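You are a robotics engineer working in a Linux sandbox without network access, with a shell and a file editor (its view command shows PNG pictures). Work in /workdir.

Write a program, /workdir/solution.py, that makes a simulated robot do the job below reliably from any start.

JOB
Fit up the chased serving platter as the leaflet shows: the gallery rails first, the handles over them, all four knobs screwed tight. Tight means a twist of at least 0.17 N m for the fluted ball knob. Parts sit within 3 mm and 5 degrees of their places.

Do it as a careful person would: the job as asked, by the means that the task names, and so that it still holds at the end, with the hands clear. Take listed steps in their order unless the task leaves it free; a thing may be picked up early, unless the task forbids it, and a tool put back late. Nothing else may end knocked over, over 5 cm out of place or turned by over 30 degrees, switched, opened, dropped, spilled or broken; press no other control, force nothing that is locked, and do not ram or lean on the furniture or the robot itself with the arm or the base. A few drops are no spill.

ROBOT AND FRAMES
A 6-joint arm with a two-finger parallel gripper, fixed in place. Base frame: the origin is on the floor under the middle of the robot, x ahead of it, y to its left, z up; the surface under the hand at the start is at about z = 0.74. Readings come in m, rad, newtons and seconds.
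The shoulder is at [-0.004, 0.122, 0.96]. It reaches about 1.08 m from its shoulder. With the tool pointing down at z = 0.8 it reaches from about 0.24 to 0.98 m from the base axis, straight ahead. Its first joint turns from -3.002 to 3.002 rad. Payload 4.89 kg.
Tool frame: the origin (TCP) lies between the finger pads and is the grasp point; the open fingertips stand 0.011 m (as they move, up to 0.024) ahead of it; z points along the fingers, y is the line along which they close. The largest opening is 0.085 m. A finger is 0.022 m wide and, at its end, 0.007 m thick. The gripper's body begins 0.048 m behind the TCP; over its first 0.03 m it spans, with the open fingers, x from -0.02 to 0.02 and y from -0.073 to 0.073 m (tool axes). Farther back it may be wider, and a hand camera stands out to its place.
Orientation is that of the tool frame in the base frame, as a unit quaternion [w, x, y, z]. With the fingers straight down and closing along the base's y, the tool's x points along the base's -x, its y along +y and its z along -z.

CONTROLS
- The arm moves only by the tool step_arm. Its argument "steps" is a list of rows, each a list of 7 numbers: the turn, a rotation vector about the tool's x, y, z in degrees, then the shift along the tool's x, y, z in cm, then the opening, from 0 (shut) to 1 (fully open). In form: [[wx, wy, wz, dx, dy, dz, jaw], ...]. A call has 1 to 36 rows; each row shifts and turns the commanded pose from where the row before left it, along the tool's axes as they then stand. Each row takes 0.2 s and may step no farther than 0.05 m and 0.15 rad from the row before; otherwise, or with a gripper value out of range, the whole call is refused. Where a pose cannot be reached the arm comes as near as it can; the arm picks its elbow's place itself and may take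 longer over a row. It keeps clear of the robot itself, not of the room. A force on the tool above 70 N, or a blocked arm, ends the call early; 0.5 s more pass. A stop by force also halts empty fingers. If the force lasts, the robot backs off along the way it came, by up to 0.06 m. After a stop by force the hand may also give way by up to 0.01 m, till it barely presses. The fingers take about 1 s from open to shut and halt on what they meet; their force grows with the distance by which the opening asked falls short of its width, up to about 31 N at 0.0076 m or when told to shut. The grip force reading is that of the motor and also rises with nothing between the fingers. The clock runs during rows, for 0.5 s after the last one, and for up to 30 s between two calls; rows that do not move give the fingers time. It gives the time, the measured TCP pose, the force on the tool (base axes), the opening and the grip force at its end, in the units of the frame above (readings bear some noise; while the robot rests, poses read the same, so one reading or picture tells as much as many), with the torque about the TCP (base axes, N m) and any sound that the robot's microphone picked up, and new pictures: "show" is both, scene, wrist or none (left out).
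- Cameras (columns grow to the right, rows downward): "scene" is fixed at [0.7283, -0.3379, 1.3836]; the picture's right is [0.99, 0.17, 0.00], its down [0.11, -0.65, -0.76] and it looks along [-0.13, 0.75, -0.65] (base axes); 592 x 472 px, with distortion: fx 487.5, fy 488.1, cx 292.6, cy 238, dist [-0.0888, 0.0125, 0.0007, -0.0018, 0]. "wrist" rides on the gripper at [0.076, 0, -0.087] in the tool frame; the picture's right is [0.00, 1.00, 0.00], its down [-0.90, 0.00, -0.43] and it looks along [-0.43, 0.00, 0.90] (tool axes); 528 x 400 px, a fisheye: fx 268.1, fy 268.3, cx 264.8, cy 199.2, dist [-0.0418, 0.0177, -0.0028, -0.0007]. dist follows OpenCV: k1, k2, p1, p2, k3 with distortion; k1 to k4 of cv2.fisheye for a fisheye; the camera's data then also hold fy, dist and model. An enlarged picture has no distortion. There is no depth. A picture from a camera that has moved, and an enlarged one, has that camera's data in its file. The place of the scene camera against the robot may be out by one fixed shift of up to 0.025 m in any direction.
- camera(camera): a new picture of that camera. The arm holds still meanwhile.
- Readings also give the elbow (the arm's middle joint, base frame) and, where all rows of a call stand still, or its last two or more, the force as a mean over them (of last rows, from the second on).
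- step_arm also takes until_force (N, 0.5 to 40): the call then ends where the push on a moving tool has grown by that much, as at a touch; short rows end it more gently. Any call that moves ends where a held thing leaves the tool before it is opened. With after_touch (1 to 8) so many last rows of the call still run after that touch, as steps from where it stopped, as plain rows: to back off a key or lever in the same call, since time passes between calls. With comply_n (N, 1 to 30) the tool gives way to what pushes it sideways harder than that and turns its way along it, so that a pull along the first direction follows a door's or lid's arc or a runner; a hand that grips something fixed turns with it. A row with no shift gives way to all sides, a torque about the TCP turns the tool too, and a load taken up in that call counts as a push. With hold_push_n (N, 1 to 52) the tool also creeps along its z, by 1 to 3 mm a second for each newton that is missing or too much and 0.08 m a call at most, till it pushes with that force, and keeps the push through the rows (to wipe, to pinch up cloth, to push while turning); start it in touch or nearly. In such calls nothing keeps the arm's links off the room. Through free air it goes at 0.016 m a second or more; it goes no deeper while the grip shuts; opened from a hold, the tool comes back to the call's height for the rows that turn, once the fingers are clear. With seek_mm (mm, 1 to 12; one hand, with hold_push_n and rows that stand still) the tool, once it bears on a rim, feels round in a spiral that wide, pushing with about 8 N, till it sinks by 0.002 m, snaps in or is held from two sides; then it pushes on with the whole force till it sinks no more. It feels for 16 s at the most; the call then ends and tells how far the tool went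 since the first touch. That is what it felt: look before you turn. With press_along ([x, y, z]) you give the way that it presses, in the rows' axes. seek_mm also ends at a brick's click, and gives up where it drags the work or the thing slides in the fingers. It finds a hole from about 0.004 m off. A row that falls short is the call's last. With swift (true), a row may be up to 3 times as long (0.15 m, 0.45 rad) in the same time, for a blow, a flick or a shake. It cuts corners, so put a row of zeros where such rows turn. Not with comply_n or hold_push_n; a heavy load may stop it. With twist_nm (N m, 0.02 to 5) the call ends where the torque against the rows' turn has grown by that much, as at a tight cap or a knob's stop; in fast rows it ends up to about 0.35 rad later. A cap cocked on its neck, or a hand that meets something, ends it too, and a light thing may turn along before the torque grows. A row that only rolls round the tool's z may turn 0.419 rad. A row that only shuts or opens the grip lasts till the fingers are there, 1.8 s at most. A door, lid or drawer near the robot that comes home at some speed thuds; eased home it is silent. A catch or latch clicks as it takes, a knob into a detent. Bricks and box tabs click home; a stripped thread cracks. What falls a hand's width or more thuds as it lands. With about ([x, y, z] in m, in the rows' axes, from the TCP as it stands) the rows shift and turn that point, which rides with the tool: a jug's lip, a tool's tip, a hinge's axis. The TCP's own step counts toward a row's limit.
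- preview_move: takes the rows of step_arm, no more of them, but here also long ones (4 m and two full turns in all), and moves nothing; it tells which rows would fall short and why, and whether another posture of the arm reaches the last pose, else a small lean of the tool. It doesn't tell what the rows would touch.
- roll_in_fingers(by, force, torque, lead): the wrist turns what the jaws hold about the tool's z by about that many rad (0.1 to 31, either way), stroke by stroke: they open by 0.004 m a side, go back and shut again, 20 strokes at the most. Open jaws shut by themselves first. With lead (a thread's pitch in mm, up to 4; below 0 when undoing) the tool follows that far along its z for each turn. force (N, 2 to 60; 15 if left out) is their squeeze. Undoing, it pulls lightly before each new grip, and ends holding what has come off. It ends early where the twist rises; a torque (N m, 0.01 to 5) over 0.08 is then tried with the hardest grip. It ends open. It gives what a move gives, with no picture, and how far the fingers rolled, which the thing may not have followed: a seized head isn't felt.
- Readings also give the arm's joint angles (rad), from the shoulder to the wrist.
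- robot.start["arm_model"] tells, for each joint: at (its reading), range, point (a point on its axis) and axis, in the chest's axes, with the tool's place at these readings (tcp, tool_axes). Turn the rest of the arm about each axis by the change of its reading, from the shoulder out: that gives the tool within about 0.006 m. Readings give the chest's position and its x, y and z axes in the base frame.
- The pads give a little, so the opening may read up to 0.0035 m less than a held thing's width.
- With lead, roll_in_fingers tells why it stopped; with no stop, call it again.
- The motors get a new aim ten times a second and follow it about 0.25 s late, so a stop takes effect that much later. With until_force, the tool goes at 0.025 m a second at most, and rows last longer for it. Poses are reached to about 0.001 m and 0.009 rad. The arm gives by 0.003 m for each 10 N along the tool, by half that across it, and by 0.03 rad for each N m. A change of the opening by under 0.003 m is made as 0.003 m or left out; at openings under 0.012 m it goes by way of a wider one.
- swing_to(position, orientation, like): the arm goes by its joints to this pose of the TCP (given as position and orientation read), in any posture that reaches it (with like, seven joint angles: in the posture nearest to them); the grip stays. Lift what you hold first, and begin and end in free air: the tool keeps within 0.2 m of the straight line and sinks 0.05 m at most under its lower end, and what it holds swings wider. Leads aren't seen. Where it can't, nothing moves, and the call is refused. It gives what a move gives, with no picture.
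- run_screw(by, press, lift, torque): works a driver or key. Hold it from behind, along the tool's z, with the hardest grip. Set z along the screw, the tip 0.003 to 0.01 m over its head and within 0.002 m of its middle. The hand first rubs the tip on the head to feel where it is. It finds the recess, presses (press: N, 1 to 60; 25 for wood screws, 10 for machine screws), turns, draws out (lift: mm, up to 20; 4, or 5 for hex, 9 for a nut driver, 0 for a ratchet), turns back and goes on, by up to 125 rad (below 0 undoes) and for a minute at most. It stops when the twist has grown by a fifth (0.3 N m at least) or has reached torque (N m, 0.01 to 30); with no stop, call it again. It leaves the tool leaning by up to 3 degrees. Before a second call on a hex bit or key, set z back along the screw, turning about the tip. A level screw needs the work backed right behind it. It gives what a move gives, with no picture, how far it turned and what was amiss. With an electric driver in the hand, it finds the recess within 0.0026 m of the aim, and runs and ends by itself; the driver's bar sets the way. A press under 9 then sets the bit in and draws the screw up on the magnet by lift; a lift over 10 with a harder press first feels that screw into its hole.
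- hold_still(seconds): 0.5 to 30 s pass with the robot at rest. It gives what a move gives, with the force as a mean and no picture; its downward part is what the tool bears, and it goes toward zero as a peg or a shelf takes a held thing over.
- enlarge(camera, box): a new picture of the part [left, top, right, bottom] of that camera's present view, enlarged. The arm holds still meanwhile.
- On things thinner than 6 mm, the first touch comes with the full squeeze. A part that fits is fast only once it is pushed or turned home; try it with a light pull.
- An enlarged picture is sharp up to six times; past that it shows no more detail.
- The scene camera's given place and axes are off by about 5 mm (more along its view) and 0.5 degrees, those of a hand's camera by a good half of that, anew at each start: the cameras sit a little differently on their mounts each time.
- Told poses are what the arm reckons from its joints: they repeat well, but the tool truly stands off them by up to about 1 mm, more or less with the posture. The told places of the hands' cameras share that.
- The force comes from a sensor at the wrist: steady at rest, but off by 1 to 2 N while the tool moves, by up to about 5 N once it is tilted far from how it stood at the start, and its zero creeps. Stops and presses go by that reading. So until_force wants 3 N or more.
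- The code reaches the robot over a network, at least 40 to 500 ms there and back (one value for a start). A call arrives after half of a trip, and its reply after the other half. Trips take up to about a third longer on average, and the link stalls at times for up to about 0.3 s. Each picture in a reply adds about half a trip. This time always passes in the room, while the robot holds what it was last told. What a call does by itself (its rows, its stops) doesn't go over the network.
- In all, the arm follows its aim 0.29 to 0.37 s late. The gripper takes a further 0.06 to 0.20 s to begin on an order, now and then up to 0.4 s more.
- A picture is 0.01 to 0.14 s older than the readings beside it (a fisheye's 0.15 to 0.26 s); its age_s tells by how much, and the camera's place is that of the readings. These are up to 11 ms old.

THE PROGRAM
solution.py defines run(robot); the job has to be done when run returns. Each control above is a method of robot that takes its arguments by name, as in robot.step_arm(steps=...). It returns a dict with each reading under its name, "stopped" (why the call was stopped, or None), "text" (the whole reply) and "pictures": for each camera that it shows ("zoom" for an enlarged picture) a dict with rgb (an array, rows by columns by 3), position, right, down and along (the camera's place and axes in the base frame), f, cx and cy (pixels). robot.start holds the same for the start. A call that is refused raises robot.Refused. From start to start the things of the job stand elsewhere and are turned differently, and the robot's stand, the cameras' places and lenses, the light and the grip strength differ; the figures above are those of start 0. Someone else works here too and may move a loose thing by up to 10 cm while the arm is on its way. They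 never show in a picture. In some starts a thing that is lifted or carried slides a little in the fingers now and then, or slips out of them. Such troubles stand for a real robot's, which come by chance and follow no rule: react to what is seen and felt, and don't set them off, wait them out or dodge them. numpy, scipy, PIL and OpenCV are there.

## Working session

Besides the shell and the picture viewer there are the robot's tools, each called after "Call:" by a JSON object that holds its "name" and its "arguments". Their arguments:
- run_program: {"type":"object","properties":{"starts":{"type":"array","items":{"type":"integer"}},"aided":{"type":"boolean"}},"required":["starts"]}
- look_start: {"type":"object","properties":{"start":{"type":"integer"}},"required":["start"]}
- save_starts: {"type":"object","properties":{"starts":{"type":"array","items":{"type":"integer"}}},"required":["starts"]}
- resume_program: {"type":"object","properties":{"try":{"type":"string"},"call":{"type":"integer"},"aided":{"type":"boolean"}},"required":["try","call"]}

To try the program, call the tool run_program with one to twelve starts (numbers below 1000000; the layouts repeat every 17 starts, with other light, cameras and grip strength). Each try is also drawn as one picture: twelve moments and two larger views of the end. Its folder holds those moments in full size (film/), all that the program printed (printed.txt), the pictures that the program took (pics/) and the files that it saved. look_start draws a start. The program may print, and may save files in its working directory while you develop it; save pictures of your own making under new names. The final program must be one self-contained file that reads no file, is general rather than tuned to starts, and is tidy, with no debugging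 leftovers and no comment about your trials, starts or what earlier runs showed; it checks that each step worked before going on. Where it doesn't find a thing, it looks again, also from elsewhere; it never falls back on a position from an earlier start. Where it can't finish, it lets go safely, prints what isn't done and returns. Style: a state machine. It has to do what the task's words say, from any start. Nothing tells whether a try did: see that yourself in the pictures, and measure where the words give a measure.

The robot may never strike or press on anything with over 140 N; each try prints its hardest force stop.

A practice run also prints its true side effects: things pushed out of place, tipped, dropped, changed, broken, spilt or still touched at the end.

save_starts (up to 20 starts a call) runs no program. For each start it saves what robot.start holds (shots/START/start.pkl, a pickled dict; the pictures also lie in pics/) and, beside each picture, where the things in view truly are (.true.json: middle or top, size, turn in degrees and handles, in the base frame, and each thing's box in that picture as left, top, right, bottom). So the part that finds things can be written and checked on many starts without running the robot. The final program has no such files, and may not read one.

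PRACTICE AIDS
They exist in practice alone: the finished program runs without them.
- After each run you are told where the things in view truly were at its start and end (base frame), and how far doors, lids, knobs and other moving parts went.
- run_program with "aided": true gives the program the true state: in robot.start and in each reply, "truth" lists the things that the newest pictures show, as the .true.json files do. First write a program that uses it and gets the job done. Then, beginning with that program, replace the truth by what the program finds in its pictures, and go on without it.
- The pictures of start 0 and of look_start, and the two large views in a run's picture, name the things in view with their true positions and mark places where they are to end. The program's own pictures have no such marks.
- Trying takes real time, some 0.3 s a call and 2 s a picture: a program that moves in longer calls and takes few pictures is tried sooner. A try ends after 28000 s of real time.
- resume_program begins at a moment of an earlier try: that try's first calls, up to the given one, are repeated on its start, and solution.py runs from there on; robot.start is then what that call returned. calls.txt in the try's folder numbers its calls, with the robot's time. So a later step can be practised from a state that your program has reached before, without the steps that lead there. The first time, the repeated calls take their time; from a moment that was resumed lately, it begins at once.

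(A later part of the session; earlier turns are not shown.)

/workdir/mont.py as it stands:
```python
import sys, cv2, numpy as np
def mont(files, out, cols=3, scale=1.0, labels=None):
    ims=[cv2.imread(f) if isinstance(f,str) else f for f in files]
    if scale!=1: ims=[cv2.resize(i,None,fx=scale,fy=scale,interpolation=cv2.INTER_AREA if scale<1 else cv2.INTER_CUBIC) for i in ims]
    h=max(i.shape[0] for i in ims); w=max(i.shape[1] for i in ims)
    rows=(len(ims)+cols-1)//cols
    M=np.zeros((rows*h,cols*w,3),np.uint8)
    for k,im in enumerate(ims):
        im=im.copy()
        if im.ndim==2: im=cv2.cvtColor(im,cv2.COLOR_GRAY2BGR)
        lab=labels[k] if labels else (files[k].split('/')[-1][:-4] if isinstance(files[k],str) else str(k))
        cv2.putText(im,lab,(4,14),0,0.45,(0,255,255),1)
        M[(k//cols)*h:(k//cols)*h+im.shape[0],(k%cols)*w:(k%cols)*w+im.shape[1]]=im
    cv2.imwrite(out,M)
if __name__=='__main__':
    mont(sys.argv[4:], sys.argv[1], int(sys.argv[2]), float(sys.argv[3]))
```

Call:
{"name": "run_program", "arguments": {"starts": [0], "aided": true}}

```text
start 0: the program ran to its end; ended at 122 s after 115 calls; force stops 0; side effects: none; picture: runs/005_start0/film.png
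truly, at the start (base frame, m): chased serving platter middle [0.643, 0.383, 0.77], turned 36.0 degrees; pierced gallery rail middle [0.506, 0.436, 0.759], turned 43.0 degrees; arched scroll handle middle [0.462, 0.483, 0.775], turned -47.0 degrees; pierced gallery rail middle [0.63, 0.09, 0.759], turned 135.0 degrees; arched scroll handle middle [0.864, 0.148, 0.775], turned -27.0 degrees; fluted ball knob middle [0.289, 0.574, 0.752], turned 3.0 degrees; fluted ball knob middle [0.441, 0.609, 0.762], turned 59.0 degrees; fluted ball knob middle [0.769, 0.182, 0.762], turned -48.0 degrees; fluted ball knob middle [0.736, 0.113, 0.762], turned -36.0 degrees; green felt board middle [0.639, 0.293, 0.745], turned -47.0 degrees
truly, at the end (base frame, m): chased serving platter middle [0.643, 0.383, 0.77], turned 36.0 degrees; pierced gallery rail middle [0.506, 0.436, 0.759], turned 43.0 degrees; arched scroll handle middle [0.462, 0.483, 0.775], turned -47.0 degrees; pierced gallery rail middle [0.63, 0.09, 0.759], turned 135.0 degrees; arched scroll handle middle [0.864, 0.148, 0.775], turned -27.0 degrees; fluted ball knob middle [0.289, 0.574, 0.752], turned 3.0 degrees; fluted ball knob middle [0.441, 0.609, 0.762], turned 59.0 degrees; fluted ball knob middle [0.769, 0.182, 0.762], turned -48.0 degrees; fluted ball knob middle [0.736, 0.113, 0.762], turned -36.0 degrees; green felt board middle [0.639, 0.293, 0.745], turned -47.0 degrees; leaflet middle [0.877, 0.576, 0.873], turned -41.0 degrees
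0.447]
[0.6259 0.2824 0.815 ] [35.5 24.9 70.6] None [-0.51  0.08 -5.11] [0.271, 0.55, 0.0, 1.539, 2.086, 1.562, -0.447]
[0.6259 0.2821 0.815 ] [35.5 25.2 70.6] None [-0.51  0.08 -5.11] [0.271, 0.55, 0.0, 1.539, 2.086, 1.562, -0.447]
[0.6259 0.2818 0.815 ] [35.8 24.4 70.6] None [-0.51  0.08 -5.11] [0.269, 0.55, 0.0, 1.541, 2.087, 1.562, -0.449]
[0.6259 0.2815 0.815 ] [35.8 24.7 70.6] None [-0.51  0.08 -5.11] [0.269, 0.55, 0.0, 1.541, 2.087, 1.562, -0.449]
[0.6259 0.2815 0.815 ] [35.8 24.7 70.6] None [-0.51  0.08 -5.  ] [0.269, 0.55, 0.0, 1.541, 2.087, 1.562, -0.449]
[0.6259 0.2815 0.815 ] [35.8 24.7 70.7] None [-0.47 -0.03 -5.35] [0.269, 0.55, 0.0, 1.541, 2.087, 1.562, -0.457]
[0.6259 0.2815 0.815 ] [35.8 24.7 70.7] None [-0.47 -0.03 -5.24] [0.269, 0.55, 0.0, 1.541, 2.087, 1.562, -0.457]
[0.6259 0.2815 0.815 ] [35.8 24.7 70.7] None [-0.47 -0.03 -5.12] [0.269, 0.55, 0.0, 1.541, 2.087, 1.562, -0.457]
[0.6259 0.2815 0.815 ] [35.8 24.7 70.7] None [-0.47 -0.04 -5.01] [0.269, 0.55, 0.0, 1.541, 2.087, 1.562, -0.457]
[0.6259 0.2815 0.815 ] [35.8 24.7 70.7] None [-0.47 -0.03 -5.12] [0.269, 0.55, 0.0, 1.541, 2.087, 1.562, -0.457]
[0.6259 0.2815 0.815 ] [35.8 24.7 70.7] None [-0.47 -0.03 -5.24] [0.269, 0.55, 0.0, 1.541, 2.087, 1.562, -0.457]
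[0.6259 0.2815 0.815 ] [35.8 24.7 70.7] None [-0.47 -0.03 -5.35] [0.269, 0.55, 0.0, 1.541, 2.087, 1.562, -0.457]
[0.6259 0.2815 0.815 ] [35.8 24.7 70.7] None [-0.47 -0.03 -5.47] [0.269, 0.55, 0.0, 1.541, 2.087, 1.562, -0.457]
[0.6259 0.2815 0.815 ] [35.8 24.7 70.7] None [-0.51  0.08 -5.11] [0.269, 0.55, 0.0, 1.541, 2.087, 1.562, -0.449]
[0.6259 0.2815 0.845 ] [35.6 24.8 70.1] None [-0.58 -0.07 -5.11] [0.269, 0.517, 0.0, 1.51, 2.023, 1.562, -0.449]
[0.6259 0.2815 0.815 ] [35.7 24.8 71. ] None [-0.51  0.08 -5.11] [0.269, 0.548, 0.0, 1.541, 2.086, 1.562, -0.449]
[0.6259 0.2815 0.845 ] [35.3 24.6 70.5] None [-0.51  0.08 -5.11] [0.269, 0.515, 0.0, 1.511, 2.023, 1.562, -0.449]
[0.6259 0.2815 0.815 ] [35.2 24.5 70.8] None [-0.51  0.08 -5.11] [0.269, 0.548, 0.0, 1.543, 2.087, 1.562, -0.449]
[0.6459 0.2615 0.815 ] [37.  26.5 70. ] None [-0.61  0.1  -5.12] [0.234, 0.574, 0.0, 1.503, 2.072, 1.562, -0.286]
[0.6259 0.2815 0.815 ] [35.6 24.4 70.4] None [-0.51  0.08 -5.11] [0.267, 0.548, 0.0, 1.543, 2.087, 1.564, -0.449]
[0.6459 0.3015 0.815 ] [33.9 27.  70.7] None [-0.56  0.13 -5.16] [0.293, 0.606, 0.0, 1.445, 2.044, 1.564, -0.625]
[0.6259 0.2815 0.815 ] [35.3 25.  70.4] None [-0.47 -0.03 -5.11] [0.269, 0.548, 0.0, 1.543, 2.089, 1.562, -0.449]
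```

```bash
cd /workdir; head -32 runs/005_start0/printed.txt | grep -v zoom| cut -c1-160; ls runs/005_start0; python3 mont.py tmp/a.png 4 0.8 $(ls runs/005_start0/pics/*zoom.png | head -9)
```

```text
[0.4904 0.3762 0.95  ] [0.  0.2 0. ] None [0.   0.11 0.  ] [0.482, 0.255, 0.0, 1.789, 2.042, 1.569, 0.48]
[0.4904 0.3762 0.9   ] [ 0.1  0.4 -0.3] None [0.   0.11 0.  ] [0.482, 0.318, 0.0, 1.854, 2.169, 1.569, 0.48]
[0.2867 0.6174 0.9   ] [-1.   0.6 -0.4] None [-0.16 -0.    0.  ] [1.014, 0.497, 0.0, 1.585, 2.08, 1.569, -0.609]
[0.2867 0.6174 0.815 ] [-0.6  0.4  0.2] None [-0.08  0.08  0.  ] [1.014, 0.611, 0.0, 1.655, 2.262, 1.569, -0.609]
[0.2867 0.6174 0.9   ] [-0.3 -0.1  0. ] None [-0.16 -0.    0.  ] [1.014, 0.496, 0.0, 1.587, 2.08, 1.569, -0.609]
[0.2897 0.5601 0.9   ] [-0.3  0.4  0. ] None [ 0.03  0.   -0.17] [0.724, 0.368, 0.0, 2.241, 3.166, 0.984, -0.731]
[0.2897 0.5601 0.8204] [-0.2  0.5 -0.1] None [-0.12 -0.   -0.11] [0.723, 0.59, 0.0, 2.251, 3.396, 0.983, -0.731]
[0.2897 0.5601 0.9   ] [-0.4 -0.3  0.4] None [-0.04 -0.08 -0.14] [0.723, 0.367, 0.0, 2.243, 3.164, 0.983, -0.731]
[0.2753 0.5716 0.9   ] [ 2.1 -1.3  0.1] stopped in row 12: the arm was blocked (hand on something outside); the commanded pose is now the measured one [-4.09 -0
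[0.2753 0.5716 0.8204] [10.5 -8.8 74. ] stopped in row 2: the arm was blocked; the commanded pose is now the measured one [-4.15  0.21 -3.46] [1.19, 0.476, 0.0,
[0.2753 0.5716 0.9   ] [11.2 -9.3 73.7] None [-4.1   0.25 -3.34] [1.19, 0.318, 0.0, 2.014, 2.878, 2.162, 0.756]
[0.3027 0.5716 0.9   ] [10.7 -7.2 74.4] None [-3.33 -0.39 -4.26] [0.717, 0.557, 0.0, 1.323, 1.271, 1.028, -2.522]
[0.3027 0.5716 0.8204] [10.9 -6.2 74. ] None [-3.3  -0.53 -4.15] [0.717, 0.635, 0.0, 1.415, 1.44, 1.026, -2.52]
[0.3027 0.5716 0.9   ] [11.1 -7.  74.1] None [-3.18 -0.29 -4.21] [0.717, 0.557, 0.0, 1.323, 1.274, 1.03, -2.519]
[0.8125 0.182  0.9   ] [43.5 40.6 68.4] None [-0.57  0.34 -5.04] [0.106, 0.871, 0.0, 0.757, 1.623, 1.56, 0.019]
[0.8125 0.182  0.815 ] [43.4 41.2 68.4] None [-0.46  0.34 -5.04] [0.108, 0.911, 0.0, 0.902, 1.808, 1.562, 0.021]
[0.8125 0.182  0.9   ] [43.5 41.4 68.7] None [-0.46  0.23 -5.04] [0.108, 0.871, 0.0, 0.759, 1.625, 1.562, 0.021]
[0.7492 0.182  0.9   ] [44.3 35.1 69. ] None [-4.18  0.51 -2.99] [0.117, 0.552, 0.0, 1.787, 3.203, 1.585, 0.023]
[0.7492 0.182  0.8289] [43.6 35.8 68.7] None [-4.18  0.51 -2.99] [0.117, 0.679, 0.0, 1.813, 3.356, 1.587, 0.024]
[0.7492 0.182  0.9   ] [44.3 35.2 68.4] None [-4.18  0.51 -2.99] [0.117, 0.552, 0.0, 1.787, 3.203, 1.585, 0.024]
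[0.5706 0.2414 0.9   ] [39.9 19.5 70. ] None [-3.96  0.13 -2.82] [0.012, 0.246, 0.0, 2.251, 3.231, 1.051, -0.494]
[0.5706 0.2414 0.8569] [39.1 19.1 70.3] None [-4.14  0.22 -2.86] [0.01, 0.353, 0.0, 2.279, 3.363, 1.047, -0.497]
[0.5706 0.2414 0.9   ] [39.6 19.5 70.8] None [-4.14  0.22 -2.86] [0.01, 0.241, 0.0, 2.251, 3.224, 1.047, -0.497]
[0.6259 0.2815 0.9   ] [35.9 24.5 70.2] None [-0.44 -0.14 -5.11] [0.267, 0.466, 0.0, 1.436, 1.901, 1.564, -0.449]
[0.6259 0.2815 0.815 ] [35.2 24.8 70.1] None [-0.51  0.08 -5.11] [0.269, 0.548, 0.0, 1.543, 2.087, 1.562, -0.449]
calls.txt
film
film.png
pics
printed.txt
solution.py
steps.pkl
```

View /workdir/tmp/a.png

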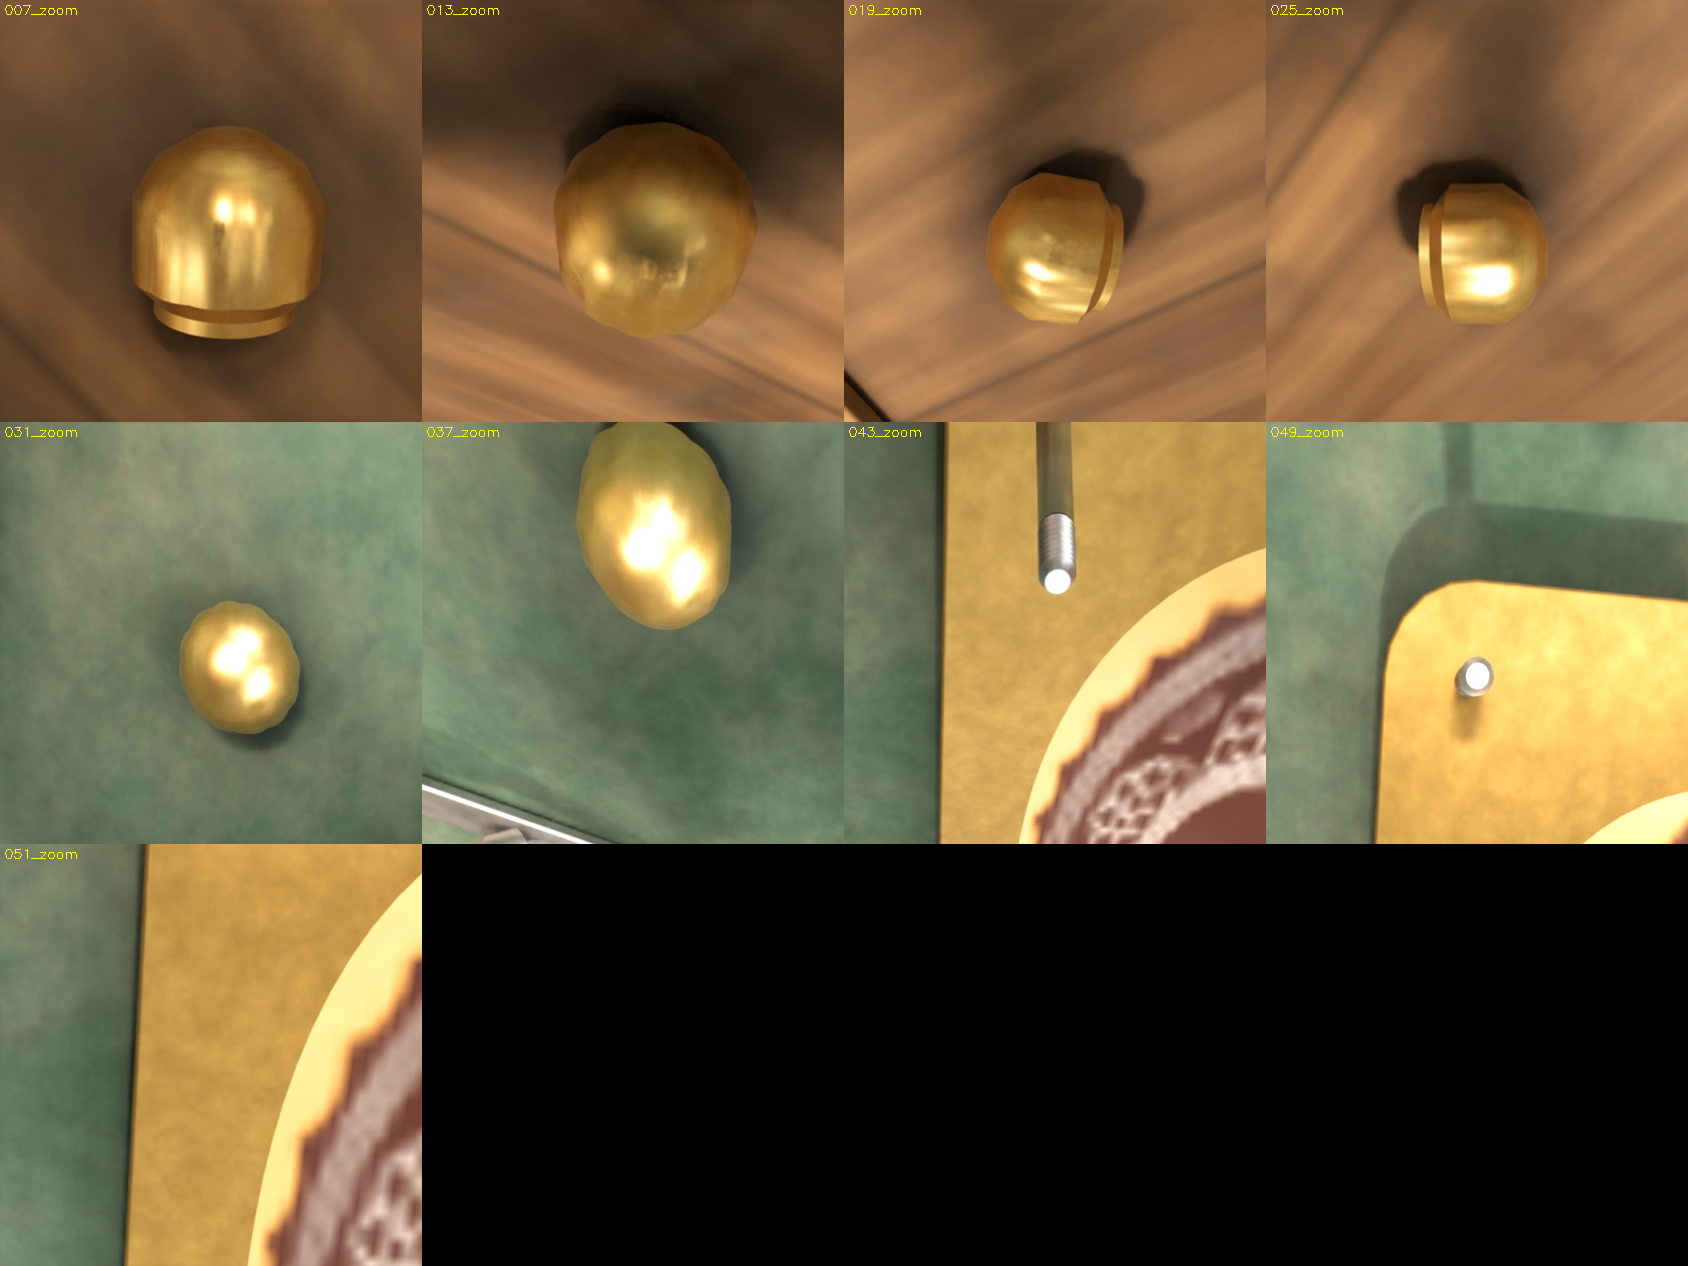

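View /workdir/runs/005_start0/film.png

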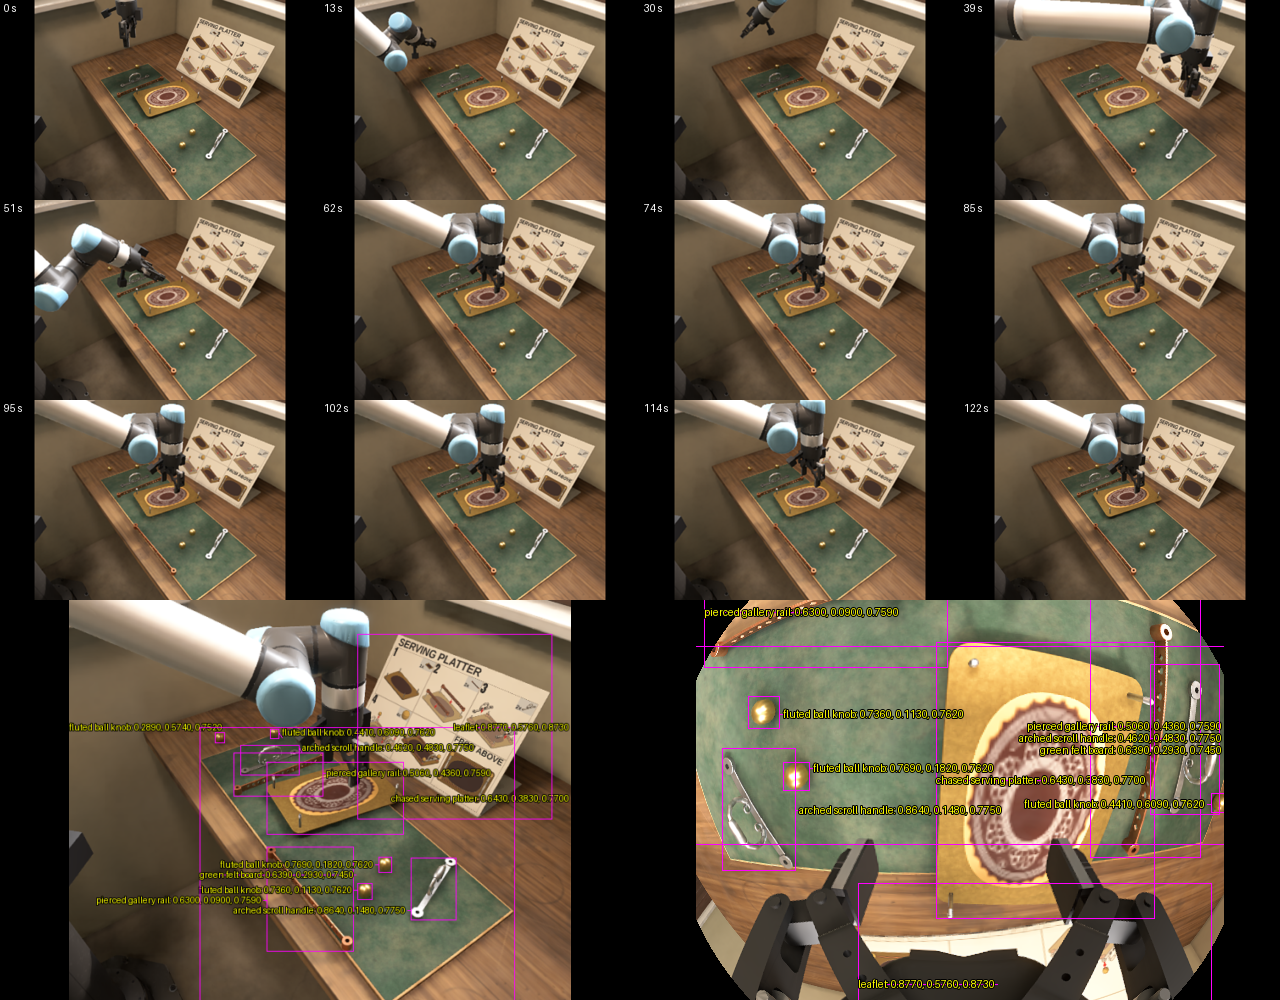

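```bash
cd /workdir; ls runs/005_start0/film; python3 - <<'EOF'
import pickle, numpy as np, cv2
from scipy.spatial.transform import Rotation as Rot
np.set_printoptions(precision=2,suppress=True,linewidth=200)
L=pickle.load(open('runs/005_start0/steps.pkl','rb'))
p0,R0,m0,q0,z0=L[0]
def CR(z): return np.array([z['right'],z['down'],z['along']]).T
g0=cv2.cvtColor(z0['rgb'],cv2.COLOR_RGB2GRAY).astype(np.float32)
for p,R,m,q,z in L:
    g=cv2.cvtColor(z['rgb'],cv2.COLOR_RGB2GRAY).astype(np.float32)
    W=np.eye(2,3,dtype=np.float32)
    _,W=cv2.findTransformECC(g0,g,W,cv2.MOTION_EUCLIDEAN,(3,100,1e-6),None,5)
    sh=W@[264,264,1]-[264,264]
    # predicted by told camera, plane z=0.768
    d=CR(z0)@[(264-z0['cx'])/z0['f'],(264-z0['cy'])/z0['f'],1]; X=z0['position']+d*(0.768-z0['position'][2])/d[2]
    c=CR(z).T@(X-z['position']); uv=np.array([c[0]/c[2]*z['f']+z['cx'],c[1]/c[2]*z['f']+z['cy']])-264
    print((p-p0)*1e3,(np.array(m)-m0)*1e3,(z['position']-z0['position'])*1e3,'rot',np.degrees(Rot.from_matrix(R@R0.T).as_rotvec())[2].round(2),np.degrees(Rot.from_matrix(CR(z)@CR(z0).T).as_rotvec()),'img',sh*c[2]/z['f']*1e3,np.degrees(np.arctan2(W[1,0],W[0,0])).round(2),'pred',uv*c[2]/z['f']*1e3)
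EOF
```

```text
00_0s.png
01_13s.png
02_30s.png
03_39s.png
04_51s.png
05_62s.png
06_74s.png
07_85s.png
08_95s.png
09_102s.png
10_114s.png
11_122s.png
[0. 0. 0.] [0. 0. 0.] [0. 0. 0.] rot 0.0 [ 0.  0. -0.] img [-0.  0.] -0.0 pred [-0.01  0.02]
[0.3 0.  0. ] [0. 0. 0.] [0. 0. 0.] rot 0.0 [0. 0. 0.] img [-0. -0.] -0.0 pred [-0.01  0.02]
[0.6 0.  0. ] [0.8 0.  0. ] [0.9 0.  0. ] rot 0.0 [-0.   -0.01  0.01] img [ 0.49 -0.71] -0.0 pred [ 0.61 -0.68]
[0.9 0.  0. ] [0.9 0.1 0. ] [0.9 0.  0. ] rot 0.0 [-0.   -0.02  0.01] img [ 0.48 -0.76] 0.0 pred [ 0.63 -0.7 ]
[1.2 0.  0. ] [0.9 0.1 0. ] [0.9 0.  0. ] rot 0.0 [-0.   -0.02  0.01] img [ 0.48 -0.75] -0.01 pred [ 0.63 -0.72]
[1.5 0.  0. ] [0.9 0.1 0. ] [0.9 0.  0. ] rot 0.0 [-0.   -0.02  0.02] img [ 0.48 -0.75] 0.0 pred [ 0.63 -0.7 ]
[1.2 0.  0. ] [0.9 0.1 0. ] [0.9 0.  0. ] rot 0.0 [-0.   -0.02  0.02] img [ 0.48 -0.75] -0.0 pred [ 0.63 -0.7 ]
[0.9 0.  0. ] [0.9 0.1 0. ] [0.9 0.  0. ] rot 0.0 [-0.   -0.02  0.02] img [ 0.49 -0.75] 0.0 pred [ 0.63 -0.7 ]
[0.6 0.  0. ] [0.9 0.1 0. ] [0.9 0.  0. ] rot 0.0 [-0.   -0.02  0.01] img [ 0.49 -0.75] -0.0 pred [ 0.63 -0.72]
[0.3 0.  0. ] [0.3 0.1 0. ] [ 0.3 -0.1  0. ] rot 0.0 [ 0.01 -0.02  0.02] img [ 0.19 -0.27] 0.0 pred [ 0.27 -0.23]
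[0. 0. 0.] [ 0.3  0.1 -0.1] [ 0.3 -0.1  0. ] rot 0.0 [ 0.01 -0.03  0.02] img [ 0.21 -0.27] 0.0 pred [ 0.27 -0.26]
[0.  0.3 0. ] [ 0.4  0.1 -0.1] [ 0.3 -0.1  0. ] rot 0.0 [ 0.01 -0.02  0.02] img [ 0.21 -0.24] 0.0 pred [ 0.27 -0.23]
[0.  0.6 0. ] [ 0.4  0.1 -0.1] [ 0.3 -0.1  0. ] rot 0.0 [ 0.01 -0.02  0.02] img [ 0.22 -0.25] 0.0 pred [ 0.27 -0.23]
[0.  0.9 0. ] [0.2 0.9 0.3] [0.2 1.  0.1] rot 0.0 [-0.   -0.01  0.  ] img [-0.62 -0.67] -0.13 pred [-0.6  -0.85]
[0.  1.2 0. ] [0.2 0.9 0.3] [0.3 1.  0.1] rot 0.0 [-0.   -0.01  0.  ] img [-0.61 -0.68] -0.12 pred [-0.53 -0.93]
[0.  1.5 0. ] [0.2 0.9 0.3] [0.3 1.  0.1] rot 0.0 [-0.   -0.01  0.  ] img [-0.59 -0.67] -0.13 pred [-0.53 -0.93]
[0.  1.2 0. ] [0.2 0.9 0.3] [0.3 1.  0.1] rot 0.0 [-0.   -0.01  0.01] img [-0.6  -0.68] -0.13 pred [-0.53 -0.93]
[0.  0.9 0. ] [0.2 0.9 0.3] [0.3 1.  0.1] rot 0.0 [-0.   -0.01 -0.  ] img [-0.58 -0.68] -0.13 pred [-0.53 -0.93]
[0.  0.6 0. ] [0.2 0.9 0.3] [0.2 1.  0.1] rot 0.0 [-0.   -0.01 -0.  ] img [-0.61 -0.67] -0.13 pred [-0.59 -0.85]
[0.  0.3 0. ] [ 0.5 -0.2  0.3] [ 0.4 -0.1  0.3] rot 0.0 [-0.01  0.    0.  ] img [ 0.26 -0.3 ] 0.01 pred [ 0.35 -0.28]
[0. 0. 0.] [ 0.5 -0.2  0.3] [ 0.4 -0.1  0.2] rot 0.0 [-0.01  0.    0.  ] img [ 0.24 -0.28] 0.01 pred [ 0.35 -0.24]
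[0. 0. 0.] [ 0.5 -0.2  0.3] [ 0.4 -0.1  0.2] rot 0.11 [-0.01  0.    0.  ] img [ 0.23 -0.28] 0.0 pred [ 0.35 -0.24]
[0. 0. 0.] [ 0.5 -0.2  0.4] [ 1.  -0.6  0.1] rot 0.23 [ 0.03 -0.02  0.5 ] img [ 0.46 -0.32] 0.54 pred [ 0.69 -0.49]
[0. 0. 0.] [ 0.5 -0.2  0.4] [ 1.  -0.6  0.1] rot 0.34 [ 0.03 -0.03  0.5 ] img [ 0.46 -0.33] 0.54 pred [ 0.69 -0.49]
[0. 0. 0.] [ 0.5 -0.2  0.4] [ 1.  -0.6  0.2] rot 0.46 [ 0.03 -0.03  0.5 ] img [ 0.47 -0.34] 0.54 pred [ 0.69 -0.51]
[0. 0. 0.] [ 0.5 -0.2  0.4] [ 1.  -0.6  0.2] rot 0.57 [ 0.03 -0.03  0.5 ] img [ 0.47 -0.33] 0.54 pred [ 0.69 -0.51]
[0. 0. 0.] [ 0.5 -0.2  0.4] [ 1.  -0.6  0.1] rot 0.46 [ 0.02 -0.03  0.5 ] img [ 0.47 -0.31] 0.54 pred [ 0.69 -0.48]
[0. 0. 0.] [ 0.5 -0.2  0.4] [ 1.  -0.6  0.1] rot 0.34 [ 0.02 -0.03  0.5 ] img [ 0.47 -0.32] 0.54 pred [ 0.69 -0.49]
[0. 0. 0.] [ 0.5 -0.2  0.4] [ 1.  -0.6  0.2] rot 0.23 [ 0.03 -0.03  0.5 ] img [ 0.48 -0.34] 0.54 pred [ 0.69 -0.51]
[0. 0. 0.] [ 0.5 -0.2  0.4] [ 1.  -0.6  0.2] rot 0.11 [ 0.03 -0.03  0.5 ] img [ 0.47 -0.33] 0.54 pred [ 0.69 -0.51]
[0. 0. 0.] [ 0.5 -0.2  0.4] [0.5 0.  0. ] rot 0.0 [ 0.   -0.04 -0.  ] img [ 0.24 -0.34] 0.01 pred [ 0.4  -0.48]
[0. 0. 0.] [ 0.4 -0.1  0.7] [ 0.2 -0.1  0.2] rot 0.0 [ 0.   -0.04  0.  ] img [ 0.18 -0.33] 0.03 pred [ 0.28 -0.23]
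[0. 0. 0.] [-0.1 -0.4  0.5] [ 0.1 -0.1 -0.3] rot 0.0 [ 0.   -0.04 -0.  ] img [ 0.1 -0.1] 0.03 pred [ 0.22 -0.04]
[0. 0. 0.] [ 0.3 -0.5  0.1] [ 0.2 -0.4  0. ] rot 0.0 [-0.01 -0.   -0.02] img [ 0.43 -0.06] 0.06 pred [0.46 0.15]
[0. 0. 0.] [0.  0.1 0.1] [ 0.   0.2 -0.3] rot 0.0 [ 0.02 -0.07  0.04] img [-0.14 -0.35] -0.01 pred [-0.07 -0.28]
```

```bash
cd /workdir; cat > head1.py <<'EOF'
import numpy as np, pickle, cv2
from scipy.spatial.transform import Rotation as Rot
np.set_printoptions(precision=4,suppress=True,linewidth=200)
def rot(q): return Rot.from_quat([q[1],q[2],q[3],q[0]]).as_matrix()
def down(yaw, pitch=0.0, roll=0.0):
    return Rot.from_euler('z',yaw).as_matrix() @ np.diag([-1.,1,-1]) @ Rot.from_euler('yx',[pitch,roll]).as_matrix()
def wrap(a,per=2*np.pi): return (a+per/2)%per-per/2
def proj(p,X):
    d=np.array(X)-p['position']; x,y,z=d@p['right'],d@p['down'],d@p['along']
    if p.get('model')=='fisheye':
        r=np.hypot(x,y); th=np.arctan2(r,z); k=p['dist']; td=th*(1+k[0]*th**2+k[1]*th**4+k[2]*th**6+k[3]*th**8)
        return np.array([p['f']*td*x/r+p['cx'],p['fy']*td*y/r+p['cy']])
    x/=z;y/=z;r2=x*x+y*y;k=p['dist'];s=1+k[0]*r2+k[1]*r2*r2
    return np.array([p['f']*x*s+p['cx'],p['f']*y*s+p['cy']])
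class Arm:
    def __init__(s, robot):
        s.r=robot; s.last=robot.start
        s.p=np.array(robot.start['position']); s.R=rot(robot.start['orientation']); s.jaw=robot.start['width']/0.085
        s.jaw=min(1,s.jaw); s.scene=robot.start['pictures'].get('scene')
    def sync(s,r):
        s.last=r; s.p=np.array(r['position']); s.R=rot(r['orientation'])
    def go(s,p=None,R=None,jaw=None,step=0.04,tag='',**kw):
        if jaw is not None: s.jaw=jaw
        p=np.array(s.p if p is None else p,float); R=s.R if R is None else R
        rv=Rot.from_matrix(s.R.T@R).as_rotvec()
        n=int(max(1,np.ceil(np.linalg.norm(p-s.p)/step),np.ceil(np.linalg.norm(rv)/0.13)))
        rows=[]; Rc=s.R
        for i in range(n):
            rows.append([*np.degrees(rv/n),*(Rc.T@(p-s.p)/n*100),s.jaw])
            Rc=Rc@Rot.from_rotvec(rv/n).as_matrix()
        for k in range(0,n,36):
            r=s.last=s.r.step_arm(steps=[[float(v) for v in r] for r in rows[k:k+36]],**kw)
            if r['stopped']: break
        s.p=p; s.R=R
        e=np.array(r['position'])-p
        if tag or r['stopped'] or np.linalg.norm(e)>0.003: print(tag,np.round(p,4), (e*1000).round(1), r['stopped'], np.degrees(Rot.from_matrix(R.T@rot(r['orientation'])).as_rotvec()).round(2),'F',r['ft_force'],'M',r['moment'],'w',r['width'],r['finger_force'])
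        if r['stopped'] or np.linalg.norm(e)>0.005: s.sync(r)
        return r
    def up(s,z): return s.go([s.p[0],s.p[1],z])
    def grip(s,w,tag='grip'):
        return s.go(jaw=w/0.085,tag=tag)
    def zoom(s,X,half=44,cam='wrist'):
        w=s.r.camera(camera='wrist')['pictures']['wrist'] if cam=='wrist' else s.scene
        u,v=proj(w,X); H,W=w['rgb'].shape[:2]
        u=np.clip(u,half,W-half); v=np.clip(v,half,H-half)
        return s.r.enlarge(camera=cam,box=[int(u-half),int(v-half),int(u+half),int(v+half)])
EOF
cat head1.py > solution.py; cat >> solution.py <<'EOF'
def run(robot):
    T=robot.start['truth']
    a=Arm(robot)
    a.up(0.93)
    def get(n,k=0): return [t for t in T if n in t['name']][k]
    t=get('platter'); py=np.radians(t['yaw']); u=np.array([np.cos(py),np.sin(py),0]); v=np.array([-u[1],u[0],0]); pc=np.array(t['centre'])
    def near(y,p): 
        b=np.arctan2(p[1],p[0]); return b+wrap(y-b,np.pi)
    for k in (0,1):
        t=get('rail',k); c=np.array(t['centre']); y=near(np.radians(t['yaw']),c)
        a.go([c[0],c[1],0.9],down(y),jaw=0.3)
        a.up(0.777); a.grip(0); a.up(0.87)
        a.go(tag='held',show='wrist')
        g=pc+v*0.072*(2*k-1); a.go([g[0],g[1],0.87],down(near(py,g)))
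        a.up(0.832); a.zoom(a.p,60,'scene')
        a.go([g[0],g[1],0.790],step=0.0015,until_force=5,tag='insert')
        a.go(tag='rest'); a.zoom(a.p,60,'scene')
        a.grip(0.02); a.up(0.9)
    for k in (0,1):
        t=get('handle',k); c=np.array(t['centre']); y=near(np.radians(t['yaw'])+np.pi/2,c)
        a.go([c[0],c[1],0.9],down(y),jaw=0.45)
        a.up(0.80); a.grip(0); a.up(0.89)
        a.go(tag='held',show='wrist')
        g=pc+u*0.122*(2*k-1); a.go([g[0],g[1],0.89],down(near(py+np.pi/2,g)))
        a.up(0.854); a.zoom(a.p,60,'scene')
        a.go([g[0],g[1],0.825],step=0.0015,until_force=5,tag='insert')
        a.go(tag='rest'); a.zoom(a.p,60,'scene')
        a.grip(0.035); a.up(0.92)
    t=get('knob',2); c=np.array(t['centre']); y=np.radians(43)
    a.go([c[0],c[1],0.9],down(y),jaw=0.5)
    a.up(0.774); a.grip(0); a.up(0.89); a.zoom(a.p-[0,0,0.012],50)
    g=pc+u*0.122-v*0.072; a.go([g[0],g[1],0.89]); a.up(0.828); a.zoom(a.p-[0,0,0.02],50); a.zoom(a.p-[0,0,0.02],50,'scene')
    a.go([g[0],g[1],0.810],step=0.001,until_force=4,tag='touch')
    a.go(tag='rest'); a.zoom(a.p-[0,0,0.02],50,'scene')
    for i in range(4):
        r=robot.roll_in_fingers(by=12,force=15,torque=0.25,lead=1.0)
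        print(r['text']); a.sync(r)
        a.zoom(a.p-[0,0,0.02],50,'scene')
EOF
```

```text
(no output)
```

Call:
{"name": "run_program", "arguments": {"starts": [3], "aided": true}}

```text
start 3: the program ran to its end; ended at 272 s after 75 calls; force stops 0; side effects: none; picture: runs/006_start3/film.png
truly, at the start (base frame, m): chased serving platter middle [0.674, 0.364, 0.775], turned -47.0 degrees; pierced gallery rail middle [0.526, 0.492, 0.759], turned 43.0 degrees; arched scroll handle middle [0.481, 0.539, 0.775], turned -47.0 degrees; pierced gallery rail middle [0.768, 0.106, 0.759], turned -163.0 degrees; arched scroll handle middle [0.6, 0.212, 0.775], turned 74.0 degrees; fluted ball knob middle [0.303, 0.617, 0.752], turned 39.0 degrees; fluted ball knob middle [0.419, 0.625, 0.762], turned 53.0 degrees; fluted ball knob middle [0.817, -0.008, 0.762], turned 23.0 degrees; fluted ball knob middle [0.858, 0.052, 0.762], turned -103.0 degrees; green felt board middle [0.659, 0.35, 0.745], turned -47.0 degrees
truly, at the end (base frame, m): chased serving platter middle [0.674, 0.364, 0.775], turned -47.0 degrees; pierced gallery rail middle [0.621, 0.315, 0.773], turned -47.0 degrees; arched scroll handle middle [0.591, 0.453, 0.807], turned -47.0 degrees; pierced gallery rail middle [0.726, 0.414, 0.773], turned 133.0 degrees; arched scroll handle middle [0.757, 0.275, 0.807], turned 133.0 degrees; fluted ball knob middle [0.303, 0.617, 0.752], turned 39.0 degrees; fluted ball knob middle [0.419, 0.626, 0.762], turned 53.0 degrees; fluted ball knob middle [0.705, 0.226, 0.801], turned 11.0 degrees; fluted ball knob middle [0.858, 0.052, 0.762], turned -103.0 degrees; green felt board middle [0.659, 0.35, 0.745], turned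 -47.0 degrees; leaflet middle [0.902, 0.605, 0.873], turned -29.0 degrees
None [0. 0. 0.] F [-0.7, -1.0, 0.0] M [0.11, -0.01, 0.0] w 0.0125 22.9
grip [0.7577 0.2755 0.8472] [0.1 0.1 0.2] None [0. 0. 0.] F [-0.2, -0.7, 0.6] M [0.11, -0.01, -0.01] w 0.0357 0.0
grip [ 0.817 -0.008  0.774] [0.4 0.  0.3] None [-0.11 -0.04 -0.07] F [0.0, -0.5, 0.7] M [0.08, 0.03, 0.0] w 0.0249 22.6
touch [0.7045 0.2257 0.81  ] [ 0.1 -0.3 10.8] stopped in row 9: the force on the tool changed by as much as was asked; the commanded pose now lies on the row's line, as far along as the tool got [-0.11 -0.04 -0.07] F [-0.5, -0.4, -0.3] M [0.02, -0.05, 0.01] w 0.0249 22.7
rest [0.7046 0.2254 0.8208] [0. 0. 0.] None [0. 0. 0.] F [-0.2, -0.3, -0.1] M [0.03, -0.02, 0.0] w 0.0249 22.8
clock: 143.9
position: [0.7043, 0.226, 0.82]
orientation: [0.0, 0.79, 0.613, 0.001]
ft_force: [-0.4, 0.0, 0.3]
mean force: [-0.25, -0.3, 0.18]
moment: [0.0, -0.05, 0.0]
width: 0.0365
finger_force: 0.0
joint angles: [0.14, 0.649, 0.0, 1.571, 2.222, 1.571, 1.962]
elbow: [0.3129, 0.043, 1.2991]
chest position: [-0.0001, -0.0, 0.96]
chest axes: [[1.0, 0.0, 0.0], [0.0, 1.0, 0.0], [0.0, 0.0, 1.0]]
fingers rolled: 12.008
strokes: 5
clock: 194.9
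position: [0.7045, 0.2253, 0.8188]
orientation: [-0.004, 0.586, 0.81, -0.001]
ft_force: [-0.1, -0.5, 0.5]
mean force: [-0.24, -0.47, 0.44]
moment: [0.06, 0.0, -0.01]
width: 0.0371
finger_force: 0.1
joint angles: [0.138, 0.653, 0.0, 1.564, 2.208, 1.567, 1.391]
elbow: [0.3148, 0.0421, 1.298]
chest position: [-0.0001, -0.0, 0.96]
chest axes: [[1.0, 0.0, 0.0], [0.0, 1.0, 0.0], [0.0, 0.0, 1.0]]
fingers rolled: 12.008
strokes: 5
clock: 246.7
position: [0.7051, 0.2248, 0.8165]
orientation: [-0.01, 0.338, 0.941, -0.003]
ft_force: [-0.1, -0.2, 0.3]
mean force: [-0.33, -0.42, 0.16]
moment: [0.02, -0.02, 0.01]
width: 0.0371
finger_force: 0.0
joint angles: [0.136, 0.661, 0.0, 1.553, 2.194, 1.566, 0.826]
elbow: [0.3179, 0.0418, 1.2949]
chest position: [-0.0001, -0.0, 0.96]
chest axes: [[1.0, 0.0, 0.0], [0.0, 1.0, 0.0], [0.0, 0.0, 1.0]]
fingers rolled: 12.008
strokes: 5
clock: 271.7
position: [0.7044, 0.2252, 0.8163]
orientation: [-0.012, -0.209, 0.978, 0.0]
ft_force: [-0.1, -0.3, 0.1]
mean force: [-0.14, -0.44, -0.08]
moment: [0.03, -0.01, -0.01]
width: 0.0368
finger_force: 0.0
joint angles: [0.14, 0.661, 0.0, 1.55, 2.187, 1.573, -0.281]
elbow: [0.3179, 0.0431, 1.2949]
chest position: [-0.0001, -0.0, 0.96]
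chest axes: [[1.0, 0.0, 0.0], [0.0, 1.0, 0.0], [0.0, 0.0, 1.0]]
fingers rolled: 1.78
strokes: 4
stopped: the twist at the wrist rose to the torque asked for
```

```bash
cd /workdir; head -34 runs/006_start3/printed.txt | cut -c1-250 | sed 's/the commanded pose now lies.*got//'; python3 mont.py tmp/a.png 4 0.75 $(ls runs/006_start3/pics/*zoom.png | head -16)
```

```text
grip [0.526 0.492 0.777] [-0.2  0.1 -0.3] None [ 0.04 -0.11 -0.18] F [-0.2, -0.1, 0.7] M [0.14, -0.13, 0.01] w 0.0032 19.0
held [0.526 0.492 0.87 ] [-0.2  0.1  0.1] None [-0.11 -0.04 -0.07] F [-0.2, -0.4, -2.0] M [0.05, -0.04, -0.02] w 0.0032 19.5
insert [0.6213 0.3149 0.79  ] [ 0.3  0.1 33.8] stopped in row 8: the force on the tool changed by as much as was asked;  [-0.2  -0.16  0.03] F [0.0, -0.6, -1.7] M [-0.02, -0.0
rest [0.6216 0.315  0.8238] [0.  0.  0.4] None [-0.    0.   -0.11] F [-0.4, -0.1, -1.3] M [-0.02, -0.04, -0.02] w 0.0032 18.8
grip [0.6216 0.315  0.8238] [0.1 0.  0.4] None [-0.    0.   -0.11] F [-0.1, -0.1, 0.3] M [0.01, 0.01, -0.01] w 0.02 0.0
grip [0.768 0.106 0.777] [-0.3  0.4 -0.1] None [-0.03  0.23 -0.14] F [0.1, 0.0, 0.7] M [-0.01, 0.14, 0.01] w 0.0032 19.2
held [0.768 0.106 0.87 ] [ 0.7  0.2 -0.3] None [-0.15  0.21 -0.14] F [0.0, -0.1, -1.5] M [0.02, 0.01, 0.0] w 0.0032 18.8
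insert [0.7267 0.4131 0.79  ] [0.1 0.1 2.7] stopped in row 28: the force on the tool changed by as much as was asked;  [ 0.35  0.22 -0.23] F [-0.2, -0.6, 0.9] M [0.1, -0.01, 0
rest [0.7268 0.4132 0.7927] [0. 0. 0.] None [0. 0. 0.] F [-0.4, -0.3, 0.5] M [0.04, -0.07, 0.01] w 0.0032 18.8
grip [0.7268 0.4132 0.7927] [0.  0.1 0. ] None [0. 0. 0.] F [-0.4, -0.2, 0.9] M [0.03, -0.05, 0.01] w 0.02 0.0
grip [0.481 0.539 0.8  ] [0.4 0.7 0. ] None [-0.04  0.11  0.18] F [-0.5, 0.0, 0.7] M [0.02, -0.06, 0.01] w 0.0125 22.4
held [0.481 0.539 0.89 ] [0.2 0.5 0.1] None [ 0.04 -0.11  0.18] F [-0.4, -0.2, -1.5] M [0.05, -0.05, -0.01] w 0.0125 22.7
insert [0.5908 0.4532 0.825 ] [-0.2 -0.1 11.4] stopped in row 15: the force on the tool changed by as much as was asked;  [ 0.04 -0.11  0.18] F [-0.3, -0.6, -1.4] M [0.08, -0.
rest [0.5906 0.4531 0.8364] [0.1 0.  0. ] None [0. 0. 0.] F [-0.1, -0.6, -1.8] M [0.07, -0.01, -0.01] w 0.0125 23.0
grip [0.5906 0.4531 0.8364] [0. 0. 0.] None [0. 0. 0.] F [-0.1, -0.6, 0.0] M [0.08, 0.0, 0.0] w 0.0357 0.0
grip [0.6   0.212 0.8  ] [0.  0.9 0. ] None [-0.02 -0.11 -0.13] F [-0.3, -0.2, 0.4] M [0.06, -0.07, -0.01] w 0.0125 22.8
held [0.6   0.212 0.89 ] [ 0.6  0.6 -0.7] None [-0.02 -0.11 -0.13] F [-0.4, -0.4, -1.2] M [0.03, -0.05, -0.01] w 0.0125 22.9
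insert [0.7572 0.2748 0.825 ] [ 0.5  0.7 22.2] stopped in row 7: the force on the tool changed by as much as was asked;  [-0.11 -0.04 -0.07] F [-0.8, -0.6, -0.3] M [0.04, 0.01
rest [0.7577 0.2755 0.8472] [0.  0.  0.1] None [0. 0. 0.] F [-0.7, -1.0, 0.0] M [0.11, -0.01, 0.0] w 0.0125 22.9
grip [0.7577 0.2755 0.8472] [0.1 0.1 0.2] None [0. 0. 0.] F [-0.2, -0.7, 0.6] M [0.11, -0.01, -0.01] w 0.0357 0.0
grip [ 0.817 -0.008  0.774] [0.4 0.  0.3] None [-0.11 -0.04 -0.07] F [0.0, -0.5, 0.7] M [0.08, 0.03, 0.0] w 0.0249 22.6
touch [0.7045 0.2257 0.81  ] [ 0.1 -0.3 10.8] stopped in row 9: the force on the tool changed by as much as was asked;  [-0.11 -0.04 -0.07] F [-0.5, -0.4, -0.3] M [0.02, -0.05
rest [0.7046 0.2254 0.8208] [0. 0. 0.] None [0. 0. 0.] F [-0.2, -0.3, -0.1] M [0.03, -0.02, 0.0] w 0.0249 22.8
clock: 143.9
position: [0.7043, 0.226, 0.82]
orientation: [0.0, 0.79, 0.613, 0.001]
ft_force: [-0.4, 0.0, 0.3]
mean force: [-0.25, -0.3, 0.18]
moment: [0.0, -0.05, 0.0]
width: 0.0365
finger_force: 0.0
joint angles: [0.14, 0.649, 0.0, 1.571, 2.222, 1.571, 1.962]
elbow: [0.3129, 0.043, 1.2991]
chest position: [-0.0001, -0.0, 0.96]
```

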